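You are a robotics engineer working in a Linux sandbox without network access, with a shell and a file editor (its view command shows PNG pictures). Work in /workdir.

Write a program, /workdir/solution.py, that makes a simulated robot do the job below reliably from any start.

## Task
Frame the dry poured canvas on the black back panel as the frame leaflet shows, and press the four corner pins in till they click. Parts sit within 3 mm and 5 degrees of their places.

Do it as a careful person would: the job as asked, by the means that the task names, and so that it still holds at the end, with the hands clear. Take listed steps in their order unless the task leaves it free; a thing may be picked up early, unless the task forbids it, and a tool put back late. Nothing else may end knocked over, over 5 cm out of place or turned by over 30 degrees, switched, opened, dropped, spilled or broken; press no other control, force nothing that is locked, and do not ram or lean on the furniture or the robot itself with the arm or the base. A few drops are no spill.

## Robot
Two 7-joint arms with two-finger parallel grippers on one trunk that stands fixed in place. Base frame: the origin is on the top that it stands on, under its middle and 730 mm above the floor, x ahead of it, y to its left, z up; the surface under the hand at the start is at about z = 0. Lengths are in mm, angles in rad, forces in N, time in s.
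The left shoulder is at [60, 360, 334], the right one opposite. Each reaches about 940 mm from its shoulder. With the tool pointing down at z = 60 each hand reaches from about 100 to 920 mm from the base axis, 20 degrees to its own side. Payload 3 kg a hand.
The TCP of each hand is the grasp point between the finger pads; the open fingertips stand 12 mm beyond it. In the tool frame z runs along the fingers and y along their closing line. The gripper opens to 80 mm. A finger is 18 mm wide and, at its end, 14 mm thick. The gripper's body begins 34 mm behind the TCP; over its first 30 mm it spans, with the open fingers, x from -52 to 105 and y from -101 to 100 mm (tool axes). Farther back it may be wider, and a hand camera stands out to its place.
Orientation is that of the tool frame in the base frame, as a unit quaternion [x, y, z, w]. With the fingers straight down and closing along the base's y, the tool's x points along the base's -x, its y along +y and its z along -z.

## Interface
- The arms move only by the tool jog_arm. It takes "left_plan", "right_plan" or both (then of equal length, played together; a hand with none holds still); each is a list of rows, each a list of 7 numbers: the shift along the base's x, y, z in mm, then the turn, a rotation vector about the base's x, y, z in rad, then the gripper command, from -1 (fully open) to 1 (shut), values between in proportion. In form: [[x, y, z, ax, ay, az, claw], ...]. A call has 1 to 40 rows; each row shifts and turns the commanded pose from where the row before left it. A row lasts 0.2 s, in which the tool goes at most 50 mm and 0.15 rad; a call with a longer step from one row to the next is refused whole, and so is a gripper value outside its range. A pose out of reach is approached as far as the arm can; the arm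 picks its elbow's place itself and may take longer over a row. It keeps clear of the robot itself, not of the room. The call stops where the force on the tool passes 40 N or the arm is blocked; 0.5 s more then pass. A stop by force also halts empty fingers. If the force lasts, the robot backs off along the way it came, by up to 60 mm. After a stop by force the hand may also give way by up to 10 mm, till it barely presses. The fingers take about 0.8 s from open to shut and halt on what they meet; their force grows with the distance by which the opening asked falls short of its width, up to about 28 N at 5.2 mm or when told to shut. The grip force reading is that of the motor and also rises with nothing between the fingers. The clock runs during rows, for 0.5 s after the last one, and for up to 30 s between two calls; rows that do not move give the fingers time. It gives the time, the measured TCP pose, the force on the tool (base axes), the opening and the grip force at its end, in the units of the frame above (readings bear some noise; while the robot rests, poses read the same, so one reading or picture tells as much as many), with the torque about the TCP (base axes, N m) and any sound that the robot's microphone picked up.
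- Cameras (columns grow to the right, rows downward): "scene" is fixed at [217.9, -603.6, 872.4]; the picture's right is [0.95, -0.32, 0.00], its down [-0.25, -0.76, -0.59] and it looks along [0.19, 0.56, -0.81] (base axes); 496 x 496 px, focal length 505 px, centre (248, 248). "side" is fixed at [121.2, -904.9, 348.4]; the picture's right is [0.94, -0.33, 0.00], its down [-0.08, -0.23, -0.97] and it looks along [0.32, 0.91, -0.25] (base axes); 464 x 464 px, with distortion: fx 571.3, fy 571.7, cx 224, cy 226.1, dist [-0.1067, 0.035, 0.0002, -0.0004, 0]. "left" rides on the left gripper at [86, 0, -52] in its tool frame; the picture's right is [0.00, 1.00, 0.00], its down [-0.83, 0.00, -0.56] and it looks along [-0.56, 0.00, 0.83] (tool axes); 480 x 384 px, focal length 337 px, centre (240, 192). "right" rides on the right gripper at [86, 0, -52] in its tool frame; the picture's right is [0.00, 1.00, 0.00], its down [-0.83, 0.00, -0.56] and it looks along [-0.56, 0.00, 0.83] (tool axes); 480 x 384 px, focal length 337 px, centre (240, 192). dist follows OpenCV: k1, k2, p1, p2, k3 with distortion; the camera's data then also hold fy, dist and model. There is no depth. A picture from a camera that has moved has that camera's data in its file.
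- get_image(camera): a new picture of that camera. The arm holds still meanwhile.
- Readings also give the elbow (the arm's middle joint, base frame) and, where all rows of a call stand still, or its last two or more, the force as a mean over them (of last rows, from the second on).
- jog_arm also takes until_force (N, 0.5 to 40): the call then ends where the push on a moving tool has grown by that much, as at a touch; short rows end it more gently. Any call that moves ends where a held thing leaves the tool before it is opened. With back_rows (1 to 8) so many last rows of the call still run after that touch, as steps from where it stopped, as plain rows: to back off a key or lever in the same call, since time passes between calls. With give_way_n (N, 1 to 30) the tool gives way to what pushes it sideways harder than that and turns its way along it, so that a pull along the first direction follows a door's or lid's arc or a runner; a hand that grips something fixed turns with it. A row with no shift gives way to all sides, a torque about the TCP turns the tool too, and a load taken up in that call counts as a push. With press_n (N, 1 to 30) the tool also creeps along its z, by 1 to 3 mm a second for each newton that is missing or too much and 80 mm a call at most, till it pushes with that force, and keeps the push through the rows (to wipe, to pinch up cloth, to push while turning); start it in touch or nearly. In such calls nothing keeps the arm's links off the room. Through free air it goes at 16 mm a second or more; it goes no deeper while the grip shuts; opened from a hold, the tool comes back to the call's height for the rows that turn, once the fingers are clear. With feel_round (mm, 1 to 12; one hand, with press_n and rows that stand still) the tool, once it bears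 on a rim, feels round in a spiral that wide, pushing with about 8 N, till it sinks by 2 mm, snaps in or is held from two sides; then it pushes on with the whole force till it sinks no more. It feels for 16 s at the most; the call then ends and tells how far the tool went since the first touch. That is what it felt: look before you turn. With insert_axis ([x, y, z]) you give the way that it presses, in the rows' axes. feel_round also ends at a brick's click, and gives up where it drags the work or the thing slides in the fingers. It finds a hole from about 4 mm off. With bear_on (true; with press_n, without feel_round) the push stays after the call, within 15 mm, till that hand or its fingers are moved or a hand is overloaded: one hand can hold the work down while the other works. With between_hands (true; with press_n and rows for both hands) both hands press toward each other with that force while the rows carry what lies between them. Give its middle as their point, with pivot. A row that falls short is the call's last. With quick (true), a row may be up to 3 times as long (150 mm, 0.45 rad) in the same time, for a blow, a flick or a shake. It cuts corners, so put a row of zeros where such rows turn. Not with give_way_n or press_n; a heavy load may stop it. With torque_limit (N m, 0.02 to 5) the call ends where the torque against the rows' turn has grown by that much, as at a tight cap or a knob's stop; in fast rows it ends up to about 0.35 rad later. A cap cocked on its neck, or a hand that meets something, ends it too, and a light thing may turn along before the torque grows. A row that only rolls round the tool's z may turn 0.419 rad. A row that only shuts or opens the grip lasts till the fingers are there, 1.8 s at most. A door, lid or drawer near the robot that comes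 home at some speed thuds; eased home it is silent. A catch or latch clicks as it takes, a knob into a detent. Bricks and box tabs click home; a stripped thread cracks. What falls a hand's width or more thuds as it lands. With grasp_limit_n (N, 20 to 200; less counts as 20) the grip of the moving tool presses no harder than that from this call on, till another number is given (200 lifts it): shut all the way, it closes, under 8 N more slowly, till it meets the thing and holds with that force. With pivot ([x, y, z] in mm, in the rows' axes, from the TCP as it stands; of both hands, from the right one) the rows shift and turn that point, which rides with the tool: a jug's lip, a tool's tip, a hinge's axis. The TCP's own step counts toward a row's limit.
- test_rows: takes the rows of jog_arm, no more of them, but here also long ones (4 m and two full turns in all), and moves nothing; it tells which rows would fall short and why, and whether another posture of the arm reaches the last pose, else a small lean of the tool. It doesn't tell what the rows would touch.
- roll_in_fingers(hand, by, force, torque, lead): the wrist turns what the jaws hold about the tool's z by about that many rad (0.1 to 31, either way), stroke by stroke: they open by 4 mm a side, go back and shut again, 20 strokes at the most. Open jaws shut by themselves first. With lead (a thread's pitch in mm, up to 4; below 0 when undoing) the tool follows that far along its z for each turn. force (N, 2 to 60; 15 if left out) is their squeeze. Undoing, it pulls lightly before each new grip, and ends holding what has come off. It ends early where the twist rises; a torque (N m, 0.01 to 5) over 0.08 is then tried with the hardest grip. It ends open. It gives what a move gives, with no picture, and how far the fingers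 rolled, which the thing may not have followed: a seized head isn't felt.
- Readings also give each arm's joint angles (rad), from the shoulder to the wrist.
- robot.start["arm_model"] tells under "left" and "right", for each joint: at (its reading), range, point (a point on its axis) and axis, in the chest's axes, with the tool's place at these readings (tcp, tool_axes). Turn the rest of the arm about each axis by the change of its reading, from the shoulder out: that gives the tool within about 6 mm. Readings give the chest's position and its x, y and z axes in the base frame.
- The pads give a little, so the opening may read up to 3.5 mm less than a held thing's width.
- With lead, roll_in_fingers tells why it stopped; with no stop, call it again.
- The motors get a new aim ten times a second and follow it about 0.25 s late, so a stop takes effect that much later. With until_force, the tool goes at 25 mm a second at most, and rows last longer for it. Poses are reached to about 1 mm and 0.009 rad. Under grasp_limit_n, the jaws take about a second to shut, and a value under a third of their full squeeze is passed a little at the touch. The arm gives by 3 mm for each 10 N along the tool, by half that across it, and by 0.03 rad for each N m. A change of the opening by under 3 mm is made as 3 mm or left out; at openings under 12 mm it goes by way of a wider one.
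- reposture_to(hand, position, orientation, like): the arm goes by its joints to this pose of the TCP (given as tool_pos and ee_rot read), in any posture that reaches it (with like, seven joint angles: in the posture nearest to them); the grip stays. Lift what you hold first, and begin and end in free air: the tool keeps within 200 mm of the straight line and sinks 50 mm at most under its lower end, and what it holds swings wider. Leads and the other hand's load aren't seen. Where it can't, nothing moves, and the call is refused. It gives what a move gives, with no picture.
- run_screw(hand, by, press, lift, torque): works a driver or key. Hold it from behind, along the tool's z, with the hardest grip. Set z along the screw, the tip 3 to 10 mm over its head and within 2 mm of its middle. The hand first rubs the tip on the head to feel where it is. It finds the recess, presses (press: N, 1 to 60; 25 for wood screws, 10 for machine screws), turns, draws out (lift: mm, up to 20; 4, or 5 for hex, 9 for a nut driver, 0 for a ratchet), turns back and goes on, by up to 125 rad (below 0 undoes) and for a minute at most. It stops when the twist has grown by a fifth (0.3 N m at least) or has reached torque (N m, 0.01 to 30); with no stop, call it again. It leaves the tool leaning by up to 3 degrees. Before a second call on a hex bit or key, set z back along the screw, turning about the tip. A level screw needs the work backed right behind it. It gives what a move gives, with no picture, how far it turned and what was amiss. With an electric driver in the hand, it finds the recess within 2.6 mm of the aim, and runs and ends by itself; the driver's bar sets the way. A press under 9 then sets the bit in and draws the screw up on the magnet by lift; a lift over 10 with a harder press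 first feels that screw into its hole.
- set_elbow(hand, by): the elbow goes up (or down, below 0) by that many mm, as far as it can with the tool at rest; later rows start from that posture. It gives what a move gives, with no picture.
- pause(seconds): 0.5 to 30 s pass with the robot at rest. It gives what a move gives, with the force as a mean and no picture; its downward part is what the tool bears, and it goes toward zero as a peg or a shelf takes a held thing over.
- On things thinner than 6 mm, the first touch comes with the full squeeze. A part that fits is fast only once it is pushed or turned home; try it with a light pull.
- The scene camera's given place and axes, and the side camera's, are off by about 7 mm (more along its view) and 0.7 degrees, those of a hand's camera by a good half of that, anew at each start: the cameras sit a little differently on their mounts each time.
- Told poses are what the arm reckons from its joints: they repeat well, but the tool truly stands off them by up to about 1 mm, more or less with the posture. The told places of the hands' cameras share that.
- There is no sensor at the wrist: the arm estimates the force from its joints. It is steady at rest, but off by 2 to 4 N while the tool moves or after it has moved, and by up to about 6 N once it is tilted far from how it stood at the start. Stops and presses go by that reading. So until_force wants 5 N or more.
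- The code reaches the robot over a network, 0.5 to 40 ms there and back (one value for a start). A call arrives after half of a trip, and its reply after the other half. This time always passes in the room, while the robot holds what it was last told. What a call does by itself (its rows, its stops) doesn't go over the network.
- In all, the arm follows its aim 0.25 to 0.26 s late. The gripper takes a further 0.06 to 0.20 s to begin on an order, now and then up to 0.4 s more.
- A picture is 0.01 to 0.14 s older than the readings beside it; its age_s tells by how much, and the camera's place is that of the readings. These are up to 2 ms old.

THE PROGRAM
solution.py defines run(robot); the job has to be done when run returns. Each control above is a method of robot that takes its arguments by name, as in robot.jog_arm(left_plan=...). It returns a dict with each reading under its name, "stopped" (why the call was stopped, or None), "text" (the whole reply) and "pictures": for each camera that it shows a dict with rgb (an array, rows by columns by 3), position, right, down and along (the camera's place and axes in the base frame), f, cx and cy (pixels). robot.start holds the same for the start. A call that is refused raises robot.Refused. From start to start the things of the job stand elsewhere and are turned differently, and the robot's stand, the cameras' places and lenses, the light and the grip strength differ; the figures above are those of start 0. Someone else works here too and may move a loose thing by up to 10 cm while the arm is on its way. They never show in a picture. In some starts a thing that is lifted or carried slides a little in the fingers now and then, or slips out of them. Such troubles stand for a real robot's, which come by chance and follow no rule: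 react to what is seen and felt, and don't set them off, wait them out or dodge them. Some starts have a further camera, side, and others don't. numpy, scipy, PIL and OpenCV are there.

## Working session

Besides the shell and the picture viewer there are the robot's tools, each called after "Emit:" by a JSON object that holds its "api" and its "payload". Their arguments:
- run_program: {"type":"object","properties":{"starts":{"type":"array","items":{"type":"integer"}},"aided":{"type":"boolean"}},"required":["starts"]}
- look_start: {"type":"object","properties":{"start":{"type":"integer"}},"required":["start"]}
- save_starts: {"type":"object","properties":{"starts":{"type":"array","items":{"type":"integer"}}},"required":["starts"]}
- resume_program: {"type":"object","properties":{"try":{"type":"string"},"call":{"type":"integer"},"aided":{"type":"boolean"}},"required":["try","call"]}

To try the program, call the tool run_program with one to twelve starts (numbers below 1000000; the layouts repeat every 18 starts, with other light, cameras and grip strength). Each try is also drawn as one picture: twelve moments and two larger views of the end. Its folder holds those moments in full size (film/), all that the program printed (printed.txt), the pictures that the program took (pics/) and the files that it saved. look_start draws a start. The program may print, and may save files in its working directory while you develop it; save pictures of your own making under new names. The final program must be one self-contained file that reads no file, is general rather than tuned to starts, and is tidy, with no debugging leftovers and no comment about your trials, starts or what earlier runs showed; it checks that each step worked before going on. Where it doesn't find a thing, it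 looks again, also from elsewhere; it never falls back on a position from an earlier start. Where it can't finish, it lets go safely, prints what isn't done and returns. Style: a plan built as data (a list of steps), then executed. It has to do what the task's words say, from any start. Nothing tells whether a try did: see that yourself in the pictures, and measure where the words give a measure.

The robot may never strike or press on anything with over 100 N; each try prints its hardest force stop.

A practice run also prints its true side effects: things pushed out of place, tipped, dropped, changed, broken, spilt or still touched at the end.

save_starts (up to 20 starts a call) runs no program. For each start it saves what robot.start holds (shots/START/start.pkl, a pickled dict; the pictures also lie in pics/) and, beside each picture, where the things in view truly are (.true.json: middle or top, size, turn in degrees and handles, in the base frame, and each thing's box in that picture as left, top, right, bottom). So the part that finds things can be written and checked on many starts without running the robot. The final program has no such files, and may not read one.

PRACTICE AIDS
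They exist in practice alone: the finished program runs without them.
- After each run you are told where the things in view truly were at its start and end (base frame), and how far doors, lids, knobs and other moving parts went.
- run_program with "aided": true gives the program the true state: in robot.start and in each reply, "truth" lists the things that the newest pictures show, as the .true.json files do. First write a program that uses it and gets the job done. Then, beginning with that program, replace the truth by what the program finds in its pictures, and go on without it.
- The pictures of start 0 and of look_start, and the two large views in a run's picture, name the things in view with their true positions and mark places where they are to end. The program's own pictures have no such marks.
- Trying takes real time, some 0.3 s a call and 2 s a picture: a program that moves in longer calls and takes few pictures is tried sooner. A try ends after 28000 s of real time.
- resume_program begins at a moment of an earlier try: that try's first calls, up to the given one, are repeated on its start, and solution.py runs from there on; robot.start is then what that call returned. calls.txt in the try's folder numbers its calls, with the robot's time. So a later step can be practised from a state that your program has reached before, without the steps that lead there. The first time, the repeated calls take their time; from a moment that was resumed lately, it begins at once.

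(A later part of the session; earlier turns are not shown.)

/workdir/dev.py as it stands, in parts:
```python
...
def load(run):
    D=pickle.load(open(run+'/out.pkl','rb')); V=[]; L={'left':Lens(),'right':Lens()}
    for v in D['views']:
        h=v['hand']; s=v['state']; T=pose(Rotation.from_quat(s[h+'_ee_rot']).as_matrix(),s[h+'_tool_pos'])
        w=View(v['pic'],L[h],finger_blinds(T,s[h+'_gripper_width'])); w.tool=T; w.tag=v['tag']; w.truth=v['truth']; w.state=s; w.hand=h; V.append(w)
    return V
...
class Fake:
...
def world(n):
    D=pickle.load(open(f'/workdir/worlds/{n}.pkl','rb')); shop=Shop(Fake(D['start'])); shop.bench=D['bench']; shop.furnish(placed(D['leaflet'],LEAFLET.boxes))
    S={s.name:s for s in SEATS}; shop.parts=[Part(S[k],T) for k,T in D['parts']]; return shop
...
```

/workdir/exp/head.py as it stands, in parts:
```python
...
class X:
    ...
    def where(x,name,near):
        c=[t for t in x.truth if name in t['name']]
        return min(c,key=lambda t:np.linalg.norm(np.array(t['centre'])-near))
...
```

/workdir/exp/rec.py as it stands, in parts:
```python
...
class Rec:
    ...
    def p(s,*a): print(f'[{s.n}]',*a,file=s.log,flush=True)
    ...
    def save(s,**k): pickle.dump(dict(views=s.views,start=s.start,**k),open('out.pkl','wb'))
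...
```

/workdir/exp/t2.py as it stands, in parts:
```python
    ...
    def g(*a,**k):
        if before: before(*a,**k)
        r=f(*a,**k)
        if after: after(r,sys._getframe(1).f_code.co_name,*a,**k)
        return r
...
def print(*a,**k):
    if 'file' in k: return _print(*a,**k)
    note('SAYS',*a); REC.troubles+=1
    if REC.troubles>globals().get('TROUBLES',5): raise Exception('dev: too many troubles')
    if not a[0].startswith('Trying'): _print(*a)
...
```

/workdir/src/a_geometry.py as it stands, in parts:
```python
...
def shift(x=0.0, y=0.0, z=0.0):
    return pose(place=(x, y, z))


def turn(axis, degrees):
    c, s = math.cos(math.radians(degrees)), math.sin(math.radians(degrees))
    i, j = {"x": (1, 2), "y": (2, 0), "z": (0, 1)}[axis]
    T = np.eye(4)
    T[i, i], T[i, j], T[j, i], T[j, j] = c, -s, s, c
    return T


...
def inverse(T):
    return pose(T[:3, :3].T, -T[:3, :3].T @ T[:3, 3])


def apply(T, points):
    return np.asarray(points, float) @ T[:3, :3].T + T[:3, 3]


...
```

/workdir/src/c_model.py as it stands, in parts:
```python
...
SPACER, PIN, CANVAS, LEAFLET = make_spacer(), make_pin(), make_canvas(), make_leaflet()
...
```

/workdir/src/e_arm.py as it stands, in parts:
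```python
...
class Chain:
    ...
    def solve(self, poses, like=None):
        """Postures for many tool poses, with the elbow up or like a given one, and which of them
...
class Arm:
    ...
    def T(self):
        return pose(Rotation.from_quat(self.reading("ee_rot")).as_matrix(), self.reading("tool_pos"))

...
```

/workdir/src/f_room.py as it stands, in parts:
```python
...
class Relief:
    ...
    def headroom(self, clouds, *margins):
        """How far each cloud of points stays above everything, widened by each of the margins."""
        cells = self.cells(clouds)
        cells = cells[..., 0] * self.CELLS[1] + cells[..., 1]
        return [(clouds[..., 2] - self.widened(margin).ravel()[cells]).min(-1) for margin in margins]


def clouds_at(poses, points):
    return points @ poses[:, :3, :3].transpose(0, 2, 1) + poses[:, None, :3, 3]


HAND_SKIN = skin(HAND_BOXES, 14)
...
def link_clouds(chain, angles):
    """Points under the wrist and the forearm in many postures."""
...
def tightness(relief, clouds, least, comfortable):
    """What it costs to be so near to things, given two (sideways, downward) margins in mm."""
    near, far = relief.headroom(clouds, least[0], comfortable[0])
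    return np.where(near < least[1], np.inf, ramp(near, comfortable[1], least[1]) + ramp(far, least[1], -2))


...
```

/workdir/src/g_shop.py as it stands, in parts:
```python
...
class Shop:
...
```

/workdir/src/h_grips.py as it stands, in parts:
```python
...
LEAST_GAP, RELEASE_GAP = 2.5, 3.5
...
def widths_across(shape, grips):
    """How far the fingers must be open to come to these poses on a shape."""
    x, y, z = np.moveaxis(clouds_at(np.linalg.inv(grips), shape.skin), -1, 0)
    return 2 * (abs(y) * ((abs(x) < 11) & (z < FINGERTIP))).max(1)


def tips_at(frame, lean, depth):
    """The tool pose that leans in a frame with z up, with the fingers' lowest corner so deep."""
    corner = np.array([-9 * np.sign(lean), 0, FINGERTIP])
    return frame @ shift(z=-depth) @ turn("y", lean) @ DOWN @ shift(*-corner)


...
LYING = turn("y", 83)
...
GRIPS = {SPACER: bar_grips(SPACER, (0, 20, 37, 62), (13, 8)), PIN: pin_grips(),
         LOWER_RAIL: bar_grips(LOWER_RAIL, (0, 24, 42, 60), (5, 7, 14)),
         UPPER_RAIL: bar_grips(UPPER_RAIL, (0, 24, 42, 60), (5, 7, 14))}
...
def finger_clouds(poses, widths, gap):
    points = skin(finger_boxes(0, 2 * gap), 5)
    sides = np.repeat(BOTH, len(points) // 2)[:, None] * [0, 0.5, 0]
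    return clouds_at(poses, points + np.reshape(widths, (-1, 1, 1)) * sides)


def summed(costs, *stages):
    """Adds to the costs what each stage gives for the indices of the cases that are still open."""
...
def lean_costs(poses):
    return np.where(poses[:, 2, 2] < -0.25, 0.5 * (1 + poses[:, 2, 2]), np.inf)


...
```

View /workdir/v/a.png

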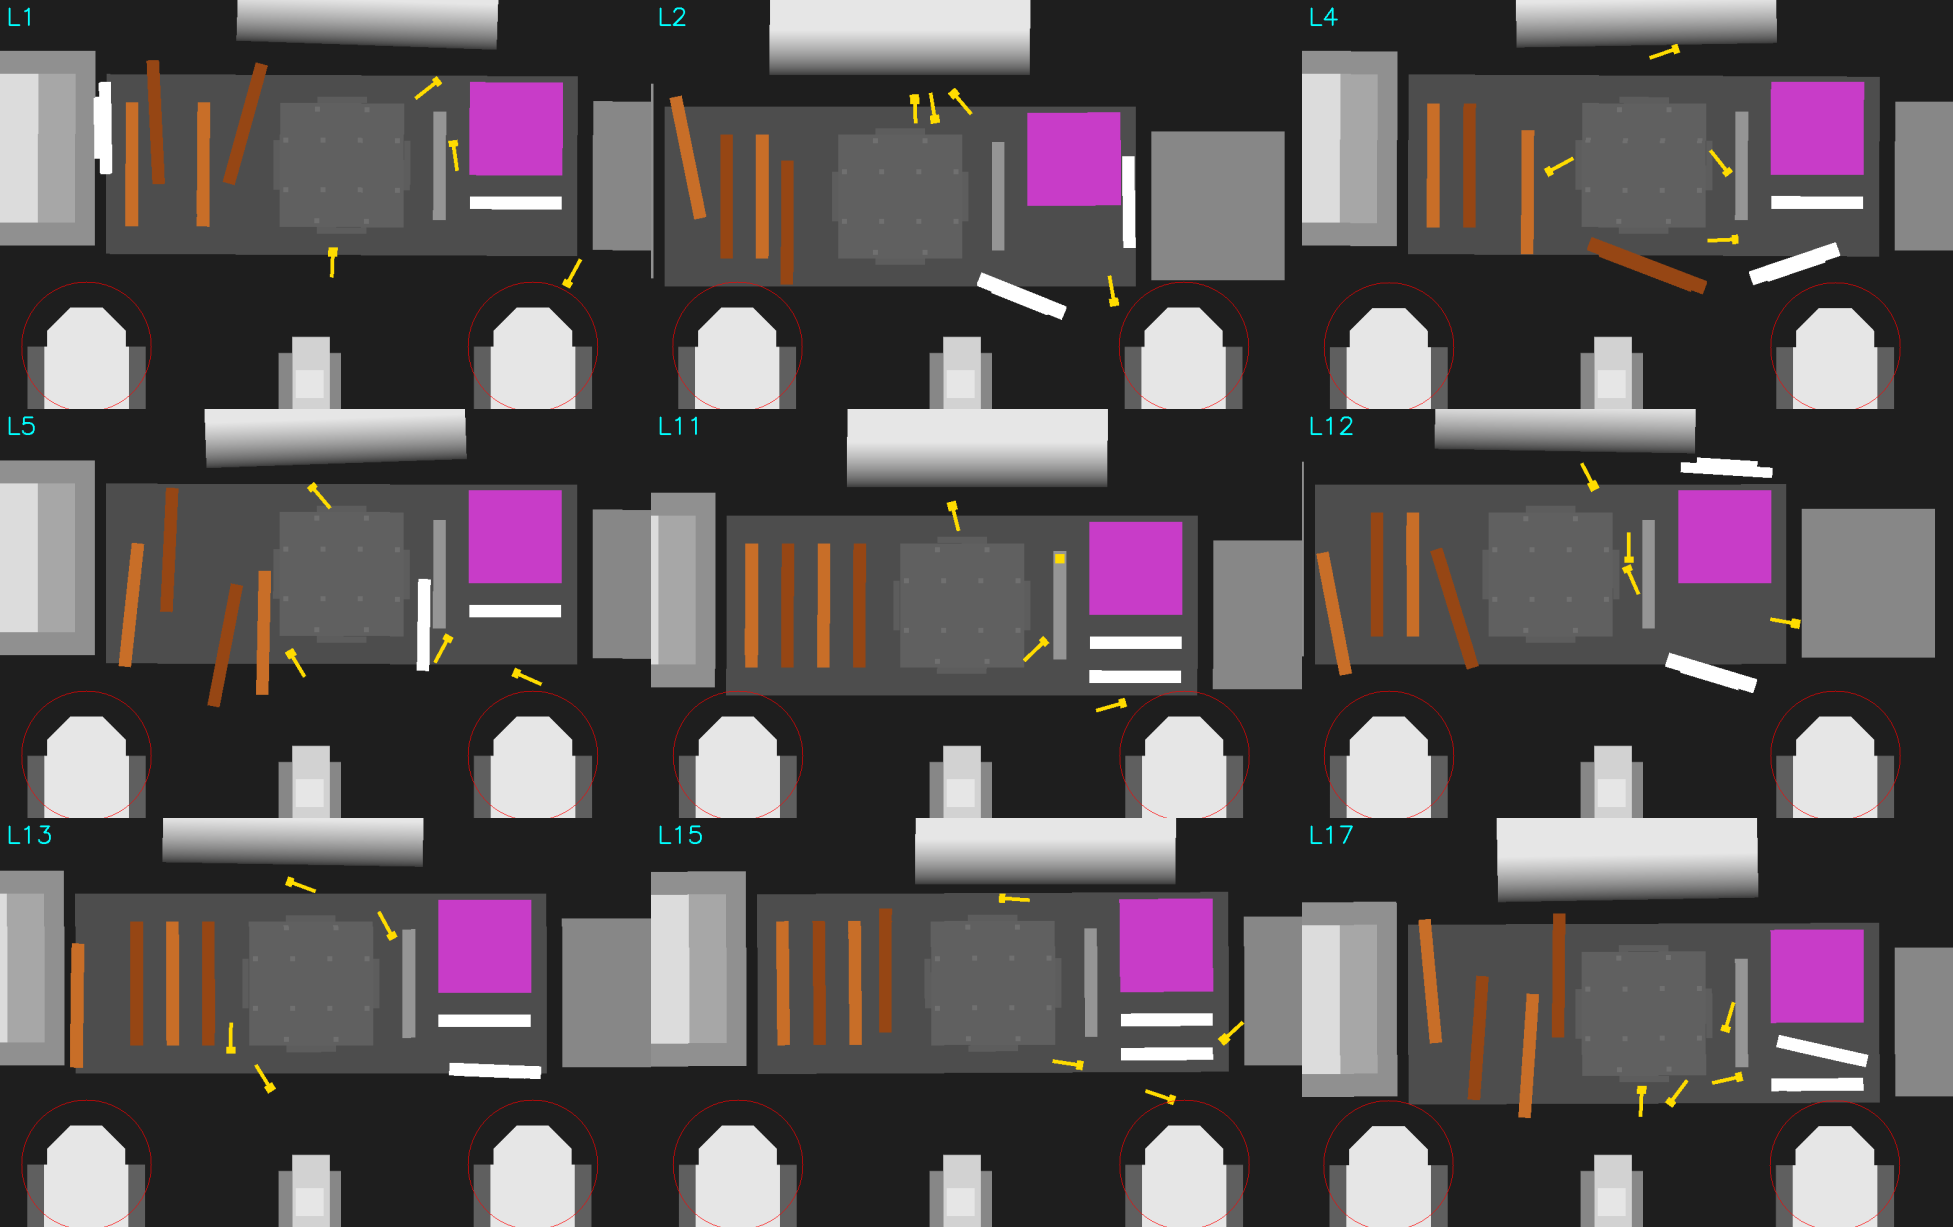

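```bash
cd /workdir && cat > /tmp/p3.py <<'E'
exec(open('/workdir/dev.py').read())
CASES=[(1,-171,-374),(2,-151,-341),(5,-167,-300),(11,-162,-240),(15,-183,-268),(15,-80,-385),(2,151,-98),(4,181,-31),(11,74,-157),(17,-61,-287),(17,-115,-279),(13,-35,377)]
for n,x,y in CASES:
    shop=world(n); B=shop.bench
    part=min(shop.parts,key=lambda p:math.dist(apply(inverse(B),p.place)[:2],(x,y)))
    relief=shop.relief(part); g=GRIPS[part.shape]
    poses=part.T@g.poses
    c=lean_costs(poses); out=[np.isfinite(c).sum()]
    c=summed(c,lambda k:np.where(relief.headroom(finger_clouds(poses[k],g.widths[k],LEAST_GAP),1)[0]<0.7,np.inf,0)); out.append(np.isfinite(c).sum())
    c=summed(c,lambda k:tightness(relief,clouds_at(poses[k],HAND_SKIN),(2,1.5),(10,10))); out.append(np.isfinite(c).sum())
    k=np.flatnonzero(np.isfinite(c))
    for arm in shop.arms:
        if not len(k): continue
        angles,reached=arm.chain.solve(poses[k]); links,hand=link_clouds(arm.chain,angles),clouds_at(poses[k],HAND_SKIN[::3])
        own,other=arm.chain.shoulder[:2],arm.chain.shoulder[:2]*(1,-1)
        d=[np.linalg.norm(cl[...,:2]-col,axis=2).min(1) for cl,col in((hand,own),(hand,other),(links,other))]
        ok=np.min(d,0)>105; lk=np.isfinite(tightness(relief,links,(4,4),(20,20)))
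        out.append((arm.name[0],'reach',int(reached.sum()),'col',int(ok.sum()),'both',int((reached&ok).sum()),'links',int((reached&ok&lk).sum()),'bestcol %.0f'%np.min(d,0)[reached].max(initial=0)))
    print(n,part.shape.name,part.place,'axis',part.T[:3,part.shape.long_axis],*out)
E
python3 /tmp/p3.py
```

```text
1 pin [ 179.5 -425.1    5.4] axis [-0.9  0.5  0.1] 1102 497 18 ('r', 'reach', 0, 'col', 0, 'both', 0, 'links', 0, 'bestcol 0') ('l', 'reach', 13, 'col', 0, 'both', 0, 'links', 0, 'bestcol 18')
2 pin [ 151.  -244.1   13.3] axis [-0.9 -0.2 -0.3] 922 250 11 ('r', 'reach', 0, 'col', 0, 'both', 0, 'links', 0, 'bestcol 0') ('l', 'reach', 11, 'col', 0, 'both', 0, 'links', 0, 'bestcol 92')
5 pin [ 185.3 -351.4    5.8] axis [0.4 0.9 0.1] 1102 126 16 ('r', 'reach', 0, 'col', 0, 'both', 0, 'links', 0, 'bestcol 0') ('l', 'reach', 15, 'col', 0, 'both', 0, 'links', 0, 'bestcol 73')
11 pin [ 139.7 -242.2    5.3] axis [ 0.3 -1.   0.1] 1102 68 7 ('r', 'reach', 0, 'col', 0, 'both', 0, 'links', 0, 'bestcol 0') ('l', 'reach', 7, 'col', 0, 'both', 0, 'links', 0, 'bestcol 87')
15 pin [ 171.5 -321.3    5.7] axis [-0.3 -0.9  0.1] 1102 457 1 ('r', 'reach', 0, 'col', 0, 'both', 0, 'links', 0, 'bestcol 0') ('l', 'reach', 1, 'col', 0, 'both', 0, 'links', 0, 'bestcol 54')
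15 pin [ 274.5 -438.2   12.1] axis [-0.6  0.7  0.4] 1142 166 28 ('r', 'reach', 0, 'col', 5, 'both', 0, 'links', 0, 'bestcol 0') ('l', 'reach', 28, 'col', 0, 'both', 0, 'links', 0, 'bestcol 63')
2 pin [453.9  -1.4  14.5] axis [ 0.7  0.6 -0.3] 922 102 6 ('r', 'reach', 4, 'col', 6, 'both', 4, 'links', 4, 'bestcol 417') ('l', 'reach', 3, 'col', 6, 'both', 3, 'links', 3, 'bestcol 417')
4 pin [534.  -84.5   6.9] axis [ 0.3 -0.9  0.1] 1042 32 8 ('r', 'reach', 4, 'col', 8, 'both', 4, 'links', 4, 'bestcol 427') ('l', 'reach', 8, 'col', 8, 'both', 8, 'links', 8, 'bestcol 403')
11 pin [ 377.6 -160.    38.4] axis [-0. -0.  1.] 596 0 0
17 spacer [ 243.5 -339.7   24.1] axis [ 0.2  1.  -0. ] 1080 351 83 ('r', 'reach', 0, 'col', 1, 'both', 0, 'links', 0, 'bestcol 0') ('l', 'reach', 78, 'col', 1, 'both', 0, 'links', 0, 'bestcol 104')
17 spacer [ 189.5 -331.9   24.1] axis [-0.  1. -0.] 1080 600 14 ('r', 'reach', 0, 'col', 0, 'both', 0, 'links', 0, 'bestcol 0') ('l', 'reach', 11, 'col', 0, 'both', 0, 'links', 0, 'bestcol 96')
13 upper rail [317.  375.1  28.7] axis [ 1. -0.  0.] 1626 0 0
```

```bash
cd /workdir && cat exp/e7.py exp/e8.py | cut -c1-260; grep -h "fall short" runs/*/log.txt | sed -E 's/^\[[0-9]+\] test [^ ]+ //; s/[0-9]+(\.[0-9]+)?/N/g' | cut -c1-260 | sort | uniq -c | sort -rn | head -12; python3 - <<'E'
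import pickle,numpy as np
D=pickle.load(open('/workdir/worlds/0.pkl','rb')); m=D['start']['arm_model']
for h in m: print(h,m[h]['range'])
E
```

```text
import re
def probe(arm,T,d,step=4,n=34):
    rows=rows_through({arm:[shift(0,0,max(0,200-T[2,3]))@T,T]},400,1.5)[arm]; k=len(rows)
    rows+=[[*(np.array(d)*step).tolist(),0,0,0,rows[0][6]]]*min(n,40-k)
    t=arm.robot.test_rows(**{arm.name+'_plan':rows})['text']
    m=re.search(r'\(row (\d+): ([^;]*); short by ([\d.]+) mm and ([\d.]+)',t)
    if not m: return None,t[:40]
    return shift(*np.array(d)*step*(int(m[1])-k))@T,'%s row %d short %s %s'%(m[2][:40],int(m[1])-k,m[3],m[4])
def run(robot):
    R=Rec(robot); shop=Shop(R); out=[]
    for a in shop.arms: shop.park(a)
    L,Rr=shop.left,shop.right
    L.move(tool_pose((330,0,300)))
    c=Rr.chain.shoulder
    for z in (35,120):
      for bearing in (10,50):
        for yaw,pitch in ((0,0),(-45,0),(-90,0),(90,0),(180,0),(-90,35),(-90,-20),(0,35),(180,35),(90,35)):
            u=np.array([math.cos(math.radians(bearing)),math.sin(math.radians(bearing)),0])
            T,why=probe(L,tool_pose(c*(1,1,0)+u*240+z*UP,yaw+bearing,pitch),-u)
            if T is None: note('L',z,bearing,yaw,pitch,why); continue
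            P=apply(T,HAND_SKIN); dist=np.linalg.norm(P[:,:2]-c[:2],axis=1); k=dist.argmin()
            note('L',z,bearing,yaw,pitch,why,'tcp %.0f skin %.0f at'%(math.dist(T[:2,3],c[:2]),dist[k]),HAND_SKIN[k],'z %.0f'%P[k,2]); out.append(('L',T,why))
    for y in (0,-60):
      for yaw,pitch in ((0,0),(-90,0),(90,0),(180,0),(0,35),(180,35)):
            T,why=probe(L,tool_pose((230,y,35),yaw,pitch),(-1,0,0))
            if T is None: note('M',y,yaw,pitch,why); continue
            P=apply(T,HAND_SKIN); note('M',y,yaw,pitch,why,'tcp %.0f skin %.0f'%(T[0,3],P[:,0].min())); out.append(('M',T,why))
    shop.park(L)
    # hand to hand: bar along y at (380,0,250)
    for roll,lean in ((45,0),(45,20),(45,40),(0,0)):
        B=shift(400,0,220)@turn('z',90)
        G=B@turn('x',roll)@turn('y',-lean)@DOWN
        (q,),(ok,)=Rr.chain.solve(G[None])
        for flip in (0,180):
            Gr=B@turn('x',roll)@turn('y',-lean)@turn('z',flip)@DOWN
            Gl=B@shift(170)@turn('x',-roll)@turn('y',lean)@turn('z',180+flip)@DOWN
            try:
                shop.park(L); Rr.gap=20; shop.travel(Rr,Gr); L.gap=36; L.move(tool_pose((400,300,320),90-180*(flip==0)))
                T,why=probe(L,Gl,(0,-1,0),5,32)
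                note('H',roll,lean,flip,why,T is not None and T[1,3])
            except Trouble as e: note('H',roll,lean,flip,e)
    R.save(out=out)
def run(robot):
    R=Rec(robot); shop=Shop(R)
    for a in shop.arms: shop.park(a)
    L=shop.left
    def elbow(by=200):
        try:
            r=R.set_elbow(hand='left',by=by); L.readings.update(r); note(r['text'][:200].replace('\n',' '))
        except R.Refused as e: pass
        note('natural',L.chain.solve(L.aim[None])[0][0],'miss',deg(inverse(L.aim)@L.T))
    L.move(tool_pose((330,0,300))); elbow()
    rows=rows_through({L:[tool_pose((296,-318,120),100)]},100,0.4)[L]
    note(R.test_rows(left_plan=rows)['text'])
    rows=rows_through({L:[tool_pose((238,0,120),90),tool_pose((238,0,120),180)]},100,0.4)[L]
    note(R.test_rows(left_plan=rows)['text'])
    L.move(tool_pose((330,0,200),90)); elbow()
    L.move(tool_pose((330,0,200),150)); elbow()
    L.move(tool_pose((330,0,200),90)); L.move(tool_pose((330,0,200),0)); elbow()
    L.move(tool_pose((330,0,200),-90)); elbow(); elbow()
    L.move(tool_pose((330,0,200),-90,40)); elbow()
    L.move(tool_pose((330,0,200),0,40)); elbow()
    L.move(tool_pose((330,0,200),90,40)); elbow()
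    L.move(tool_pose((330,0,200),90,0)); elbow()
    L.move(tool_pose((296,-318,120),100)); elbow()
    R.save()
def deg(T): return untwist(T)*[1,1,1,57.3,57.3,57.3]
     40 left hand would fall short: row N, N, N, N, N, N (row N: the arm would meet the robot's body; short by N mm and N rad; no clear posture reaches the last pose from here; it does with the tool turned by [-N, N, N] rad about the base axes)
     25 left hand would fall short: row N, N, N, N (row N: the arm would meet the robot's body; short by N mm and N rad; no clear posture reaches the last pose from here; it does with the tool turned by [N, N, N] rad about the base axes)
     21 left hand would fall short: row N (row N: the arm would meet the robot's body; short by N mm and N rad; no clear posture reaches the last pose from here; it does with the tool turned by [N, N, -N] rad about the base axes)
     14 left hand would fall short: row N, N, N (row N: the arm would meet the robot's body; short by N mm and N rad; no clear posture reaches the last pose from here; it does with the tool turned by [N, N, N] rad about the base axes)
     11 left hand would fall short: row N (row N: joint N, N at its end (N is at the shoulder); short by N mm and N rad; another posture of the arm reaches the last pose)
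     10 right hand would fall short: row N (row N: the arm would meet the robot's body; short by N mm and N rad; another posture of the arm reaches the last pose)
      9 left hand would fall short: row N, N, N, N, N (row N: the arm would meet the robot's body; short by N mm and N rad; no clear posture reaches the last pose from here; it does with the tool turned by [-N, N, N] rad about the base axes)
      9 left hand would fall short: row N, N, N, N (row N: the arm would meet the robot's body; short by N mm and N rad; no clear posture reaches the last pose from here; it does with the tool turned by [N, N, -N] rad about the base axes)
      9 left hand would fall short: row N (row N: the arm would meet the robot's body; short by N mm and N rad; another posture of the arm reaches the last pose)
      8 left hand would fall short: row N (row N: joint N at its end (N is at the shoulder); short by N mm and N rad; another posture of the arm reaches the last pose)
      7 left hand would fall short: row N, N, N, N, N, N, N (row N: the arm would meet the robot's body; short by N mm and N rad; no clear posture reaches the last pose from here; it does with the tool turned by [-N, N, N] rad about the base axes)
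      7 left hand would fall short: row N, N, N, N, N, N, N (row N: the arm would meet the robot's body; short by N mm and N rad; no clear posture reaches the last pose from here; it does with the tool turned by [-N, N, -N] rad about the base axes)
left [[-2.86234, 2.86234], [-1.72788, 1.72788], [-2.86234, 2.86234], [0.10472, 3.03687], [-2.86234, 2.86234], [-0.57596, 3.12414], [-3.64774, 2.07694]]
right [[-2.86234, 2.86234], [-1.72788, 1.72788], [-2.86234, 2.86234], [0.10472, 3.03687], [-2.86234, 2.86234], [-0.57596, 3.12414], [-3.64774, 2.07694]]
```

```bash
cd /workdir && grep -l "# L 35" runs/*/log.txt; grep -h "# [LM] " runs/*/log.txt | sed -E 's/the arm would meet //' | cut -c1-150 | head -70
```

```text
runs/022_start213/log.txt
[5] # L 35 10 0 0 the robot's body row 8 short 3.0 0.0 tcp 208 skin 96 at [112.   -5.7 -70. ] z 105
[6] # L 35 10 -45 0 the robot's body row 21 short 7.0 0.0 tcp 156 skin 77 at [  34. -104. -110.] z 145
[7] # L 35 10 -90 0 the robot's body row 10 short 6.0 0.0 tcp 200 skin 96 at [   0. -104.  -60.] z 95
[8] # L 35 10 90 0 the robot's body row -1 short 68.0 0.349 tcp 244 skin 140 at [  0. 104. -60.] z 95
[9] # L 35 10 180 0 the robot's body row 23 short 5.0 0.0 tcp 148 skin 92 at [-56.    6.7 -75. ] z 110
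[10] # L 35 10 -90 35 the arm is stretched row -1 short 42.0 0.192 tcp 244 skin 140 at [  23. -104.  -31.] z 74
[11] # L 35 10 -90 -20 the robot's body row 11 short 7.0 0.0 tcp 196 skin 92 at [ -11.5 -104.   -31. ] z 68
[12] # L 35 10 0 35 the robot's body row 23 short 4.0 0.0 tcp 148 skin 97 at [112.   -5.7 -70. ] z 157
[13] # L 35 10 180 35 the other arm row -1 short 63.0 0.559 tcp 244 skin 74 at [ -47.     6.7 -230. ] z 196
[14] # L 35 10 90 35 the other arm row -1 short 12.0 0.07 tcp 244 skin 140 at [ 23. 104. -31.] z 74
[15] # L 35 50 0 0 the robot's body row 8 short 6.0 0.0 tcp 208 skin 96 at [112.   -5.7 -70. ] z 105
[16] # L 35 50 -45 0 the robot's body row 19 short 4.0 0.0 tcp 164 skin 83 at [  34. -104. -110.] z 145
[17] # L 35 50 -90 0 the robot's body row 9 short 4.0 0.0 tcp 204 skin 100 at [   0. -104.  -60.] z 95
[18] # L 35 50 90 0 the robot's body row -1 short 84.0 0.89 tcp 244 skin 140 at [  0. 104. -60.] z 95
[19] # L 35 50 180 0 the robot's body row 22 short 5.0 0.0 tcp 152 skin 96 at [-56.   -6.7 -42. ] z 77
[20] # L 35 50 -90 35 the robot's body row 10 short 3.0 0.0 tcp 200 skin 96 at [  23. -104.  -31.] z 74
[21] # L 35 50 -90 -20 the robot's body row 10 short 5.0 0.0 tcp 200 skin 96 at [ -11.5 -104.   -31. ] z 68
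[22] # L 35 50 0 35 the robot's body row 22 short 4.0 0.0 tcp 152 skin 101 at [112.   -5.7 -70. ] z 157
[23] # L 35 50 180 35 the other arm row -1 short 25.0 0.244 tcp 244 skin 74 at [ -47.    -6.7 -230. ] z 196
[24] # L 35 50 90 35 the robot's body row -1 short 60.0 0.646 tcp 244 skin 140 at [ 23. 104. -31.] z 74
[25] # L 120 10 0 0 the other arm row 14 short 4.0 0.0 tcp 184 skin 72 at [112.    5.7 -70. ] z 190
[26] # L 120 10 -45 0 the other arm row 17 short 4.0 0.0 tcp 172 skin 89 at [  34. -104. -110.] z 230
[27] # L 120 10 -90 0 the other arm row 18 short 3.0 0.0 tcp 168 skin 64 at [   0. -104.  -60.] z 180
[28] # L 120 10 90 0 the robot's body row -1 short 68.0 0.349 tcp 244 skin 140 at [  0. 104. -60.] z 180
[29] # L 120 10 180 0 the other arm row 20 short 4.0 0.0 tcp 160 skin 104 at [-56.    6.7 -75. ] z 195
[30] # L 120 10 -90 35 the arm is stretched row -1 short 42.0 0.192 tcp 244 skin 140 at [  23. -104.  -31.] z 159
[31] # L 120 10 -90 -20 the robot's body row 13 short 6.0 0.0 tcp 188 skin 84 at [ -11.5 -104.   -31. ] z 153
[32] # L 120 10 0 35 the other arm row 34 short 5.0 0.0 tcp 104 skin 53 at [112.   -5.7 -70. ] z 242
[33] # L 120 10 180 35 the other arm row -1 short 63.0 0.559 tcp 244 skin 74 at [ -47.     6.7 -230. ] z 281
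[34] # L 120 10 90 35 the other arm row -1 short 12.0 0.07 tcp 244 skin 140 at [ 23. 104. -31.] z 159
[35] # L 120 50 0 0 the other arm row 11 short 3.0 0.0 tcp 196 skin 84 at [112.    5.7 -70. ] z 190
[36] # L 120 50 -45 0 the other arm row 20 short 4.0 0.0 tcp 160 skin 80 at [  34. -104. -110.] z 230
[37] # L 120 50 -90 0 the other arm row 19 short 6.0 0.0 tcp 164 skin 60 at [   0. -104.  -60.] z 180
[38] # L 120 50 90 0 the robot's body row -1 short 84.0 0.89 tcp 244 skin 140 at [  0. 104. -60.] z 180
[39] # L 120 50 180 0 the other arm row 21 short 7.0 0.0 tcp 156 skin 100 at [-56.   -6.7 -86. ] z 206
[40] # L 120 50 -90 35 the robot's body row 11 short 3.0 0.0 tcp 196 skin 92 at [  23. -104.  -31.] z 159
[41] # L 120 50 -90 -20 the robot's body row 12 short 4.0 0.0 tcp 192 skin 88 at [ -11.5 -104.   -31. ] z 153
[42] # L 120 50 0 35 the other arm row 32 short 4.0 0.0 tcp 112 skin 61 at [112.    5.7 -70. ] z 242
[43] # L 120 50 180 35 the other arm row -1 short 25.0 0.244 tcp 244 skin 74 at [ -47.    -6.7 -230. ] z 281
[44] # L 120 50 90 35 the robot's body row -1 short 60.0 0.646 tcp 244 skin 140 at [ 23. 104. -31.] z 159
[45] # M 0 0 0 the robot's body row 25 short 4.0 0.0 tcp 130 skin 18
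[46] # M 0 -90 0 the robot's body row 25 short 5.0 0.0 tcp 130 skin 26
[47] # M 0 90 0 the robot's body row 20 short 4.0 0.0 tcp 150 skin 46
[48] # M 0 180 0 the robot's body row -2 short 11.0 0.244 tcp 238 skin 182
[49] # M 0 0 35 every row is in reach
[50] # M 0 180 35 the robot's body row 15 short 3.0 0.0 tcp 170 skin -0
[51] # M -60 0 0 every row is in reach
[52] # M -60 -90 0 every row is in reach
[53] # M -60 90 0 the robot's body row 14 short 4.0 0.0 tcp 174 skin 70
[54] # M -60 180 0 the robot's body row -2 short 16.0 0.332 tcp 238 skin 182
[55] # M -60 0 35 every row is in reach
[56] # M -60 180 35 the robot's body row 29 short 3.0 0.0 tcp 114 skin -56
```

```bash
cd /workdir && cat > /tmp/p4.py <<'E'
exec(open('/workdir/dev.py').read())
CASES=[(1,-171,-374),(2,-151,-341),(5,-167,-300),(11,-162,-240),(15,-183,-268),(15,-80,-385),(10,-120,-373)]
rows=[];lab=[]
for lean,flip,along,skew in itertools.product((-25,-18,-10,0,15,25,32,38,43),(0,180),(20,5,-3,-10,-16),range(-60,61,10)):
    if along==20: G=tips_at(shift(z=along)@inverse(LYING)@turn('z',flip+skew),lean,3)
    else: G=tips_at(shift(z=along)@inverse(LYING)@turn('z',flip+skew),lean,3.2+along/8)
    rows.append(G); lab.append((lean,flip,along,skew))
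rows=np.array(rows); lab=np.array(lab); widths=widths_across(PIN,rows); OUT={}
for n,x,y in CASES:
    shop=world(n); B=shop.bench
    part=min(shop.parts,key=lambda p:math.dist(apply(inverse(B),p.place)[:2],(x,y)))
    relief=shop.relief(part,*[p for p in shop.parts if p.shape is not PIN])
    poses=part.T@rows
    c=lean_costs(poses); out=[np.isfinite(c).sum()]
    c=summed(c,lambda k:np.where(relief.headroom(finger_clouds(poses[k],widths[k],LEAST_GAP),1)[0]<0.4,np.inf,0)); out.append(np.isfinite(c).sum())
    c=summed(c,lambda k:tightness(relief,clouds_at(poses[k],HAND_SKIN),(2,1.5),(10,10))); out.append(np.isfinite(c).sum())
    k=np.flatnonzero(np.isfinite(c)); print(n,part.place,out)
    for arm in shop.arms:
        angles,reached=arm.chain.solve(poses[k]); links,hand=link_clouds(arm.chain,angles),clouds_at(poses[k],HAND_SKIN)
        col=shop.right.chain.shoulder[:2]
        dh=np.where(hand[...,2]<165,np.linalg.norm(hand[...,:2]-col,axis=2),999).min(1); dl=np.linalg.norm(links[...,:2]-col,axis=2).min(1)
        good=np.flatnonzero(dh>88)
        print('  ',arm.name,len(good),'reached',reached[good].sum(),[(*lab[k[i]].tolist(),int(dh[i]),int(dl[i])) for i in sorted(good[reached[good]],key=lambda i:-dh[i])[:7]])
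        OUT[n,x,arm.name]=[(lab[k[i]].tolist(),poses[k[i]],float(dh[i]),float(dl[i]),bool(reached[i])) for i in good]
pickle.dump(OUT,open('/tmp/cands.pkl','wb'))
E
python3 /tmp/p4.py
```

```text
1 [ 179.5 -425.1    5.4] [np.int64(1170), np.int64(621), np.int64(31)]
   right 4 reached 0 []
   left 4 reached 1 [(0, 0, -10, 0, 89, 10)]
2 [ 151.  -244.1   13.3] [np.int64(1170), np.int64(585), np.int64(76)]
   right 17 reached 0 []
   left 17 reached 17 [(-25, 0, -16, 50, 101, 218), (-25, 0, -16, 40, 100, 207), (-25, 0, -16, 30, 97, 186), (-25, 0, -16, 20, 96, 167), (-25, 0, -10, 40, 96, 206), (-25, 0, -16, 10, 94, 151), (-18, 0, -16, 50, 94, 187)]
5 [ 185.3 -351.4    5.8] [np.int64(1170), np.int64(476), np.int64(72)]
   right 9 reached 0 []
   left 9 reached 9 [(-25, 180, 20, -50, 98, 87), (-25, 180, 20, -60, 98, 88), (-25, 180, 20, -40, 95, 84), (-25, 180, 5, -60, 91, 80), (-18, 180, 20, -50, 89, 69), (-18, 180, 20, -60, 89, 68), (38, 0, 20, -60, 89, 134)]
11 [ 139.7 -242.2    5.3] [np.int64(1170), np.int64(136), np.int64(0)]Traceback (most recent call last):
  File "/tmp/p4.py", line 19, in <module>
    angles,reached=arm.chain.solve(poses[k]); links,hand=link_clouds(arm.chain,angles),clouds_at(poses[k],HAND_SKIN)
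                                                         ~~~~~~~~~~~^^^^^^^^^^^^^^^^^^
  File "/workdir/src/f_room.py", line 65, in link_clouds
    return (np.stack(centres, 1)[:, :, None] + 58 * UNDERSIDE).reshape(len(angles), -1, 3)
           ~~~~~~~~~~~~~~~~~~~~~~~~~~~~~~~~~~~~~~~~~~~~~~~~~~~~~~~~~~~^^^^^^^^^^^^^^^^^^^^
ValueError: cannot reshape array of size 0 into shape (0,newaxis,3)
```

```bash
cd /workdir && cat > /tmp/p5.py <<'E'
exec(open('/workdir/dev.py').read())
D=pickle.load(open('runs/022_start213/out.pkl','rb')); shop=Shop(Fake(D['start'])); arm=shop.left; col=shop.right.chain.shoulder[:2]
for k,T,why in D['out']:
    if k!='L' or 'row -' in why: continue
    a,ok=arm.chain.solve(T[None]); links=link_clouds(arm.chain,a)[0]; hand=apply(T,HAND_SKIN)
    dl=np.linalg.norm(links[:,:2]-col,axis=1); dh=np.linalg.norm(hand[:,:2]-col,axis=1)
    print(why[:34],'z %.0f'%T[2,3],'low %.0f'%dh[hand[:,2]<165].min(initial=999),'high %.0f at z %.0f'%(dh[hand[:,2]>165].min(),hand[hand[:,2]>165][dh[hand[:,2]>165].argmin(),2]),'links %.0f z %.0f'%(dl.min(),links[dl.argmin(),2]),ok)
E
python3 /tmp/p5.py; grep -h "natural" runs/023*/log.txt | cut -c1-200 | head -14;  grep -h "set" runs/023*/log.txt | cut -c1-200 | head -6
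```

```text
the arm would meet the robot's bod z 35 low 96 high 133 at z 185 links 102 z 242 [ True]
the arm would meet the robot's bod z 35 low 77 high 90 at z 310 links 69 z 242 [ True]
the arm would meet the robot's bod z 35 low 96 high 153 at z 310 links 96 z 242 [ True]
the arm would meet the robot's bod z 35 low 92 high 101 at z 296 links 65 z 242 [ True]
the arm would meet the robot's bod z 35 low 92 high 149 at z 179 links 128 z 205 [ True]
the arm would meet the robot's bod z 35 low 97 high 153 at z 173 links 137 z 261 [ True]
the arm would meet the robot's bod z 35 low 96 high 133 at z 185 links 159 z 242 [ True]
the arm would meet the robot's bod z 35 low 83 high 98 at z 310 links 147 z 242 [ True]
the arm would meet the robot's bod z 35 low 100 high 157 at z 185 links 178 z 242 [ True]
the arm would meet the robot's bod z 35 low 96 high 105 at z 226 links 138 z 242 [ True]
the arm would meet the robot's bod z 35 low 96 high 158 at z 173 links 122 z 264 [ True]
the arm would meet the robot's bod z 35 low 96 high 153 at z 179 links 230 z 250 [ True]
the arm would meet the robot's bod z 35 low 101 high 157 at z 173 links 214 z 220 [False]
the arm would meet the other arm r z 120 low 93 high 72 at z 190 links 85 z 327 [ True]
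the arm would meet the other arm r z 120 low 100 high 89 at z 230 links 77 z 327 [ True]
the arm would meet the other arm r z 120 low 64 high 64 at z 180 links 75 z 327 [ True]
the arm would meet the other arm r z 120 low 104 high 104 at z 195 links 71 z 327 [ True]
the arm would meet the robot's bod z 120 low 84 high 84 at z 184 links 128 z 288 [ True]
the arm would meet the other arm r z 120 low 103 high 53 at z 242 links 98 z 344 [ True]
the arm would meet the other arm r z 120 low 105 high 84 at z 190 links 149 z 327 [False]
the arm would meet the other arm r z 120 low 91 high 80 at z 230 links 144 z 327 [ True]
the arm would meet the other arm r z 120 low 60 high 60 at z 180 links 147 z 327 [ True]
the arm would meet the other arm r z 120 low 100 high 100 at z 206 links 141 z 327 [ True]
the arm would meet the robot's bod z 120 low 92 high 92 at z 167 links 122 z 350 [ True]
the arm would meet the robot's bod z 120 low 88 high 88 at z 184 links 239 z 306 [ True]
the arm would meet the other arm r z 120 low 111 high 61 at z 242 links 119 z 339 [ True]
[5] # natural [ 0.9 -0.3  0.   2.4  0.   1.   0.9] miss [-0.8  0.4  0.1  0.  -0.  -0. ]
[9] # natural [-0.7  0.8  1.7  2.5 -1.   1.  -3.1] miss [-0.5 -0.  -0.3  0.  -0.1  0.1]
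[5] set elbow  t=15 L0 p(330.6 0.6 299.8) F(-0.7 -1.4 -0.1) w80.0 q(0.4 -0.3 0.5 2.4 0.2 1.0 0.8) e(24 331 657) 
[9] set elbow  t=19 L0 p(330.0 0.6 200.3) F(-0.3 -0.9 0.0) w80.0 q(-0.5 -0.4 1.4 2.5 0.6 0.8 2.1) e(-7 237 629) 
```

```bash
cd /workdir && rm -f v/a.png; python3 - <<'E'
from PIL import Image
import glob
fs=['start0/pics/000_side.png']+sorted(glob.glob('runs/029_start187/film/*'))[:1]
print(fs,[Image.open(f).size for f in fs])
ims=[Image.open(f).convert('RGB') for f in fs]
W=Image.new('RGB',(sum(i.width for i in ims),max(i.height for i in ims)))
x=0
for i in ims: W.paste(i,(x,0)); x+=i.width
W.save('v/a.png')
E
```

```text
['start0/pics/000_side.png', 'runs/029_start187/film/00_0s.png'] [(464, 464), (640, 400)]
```

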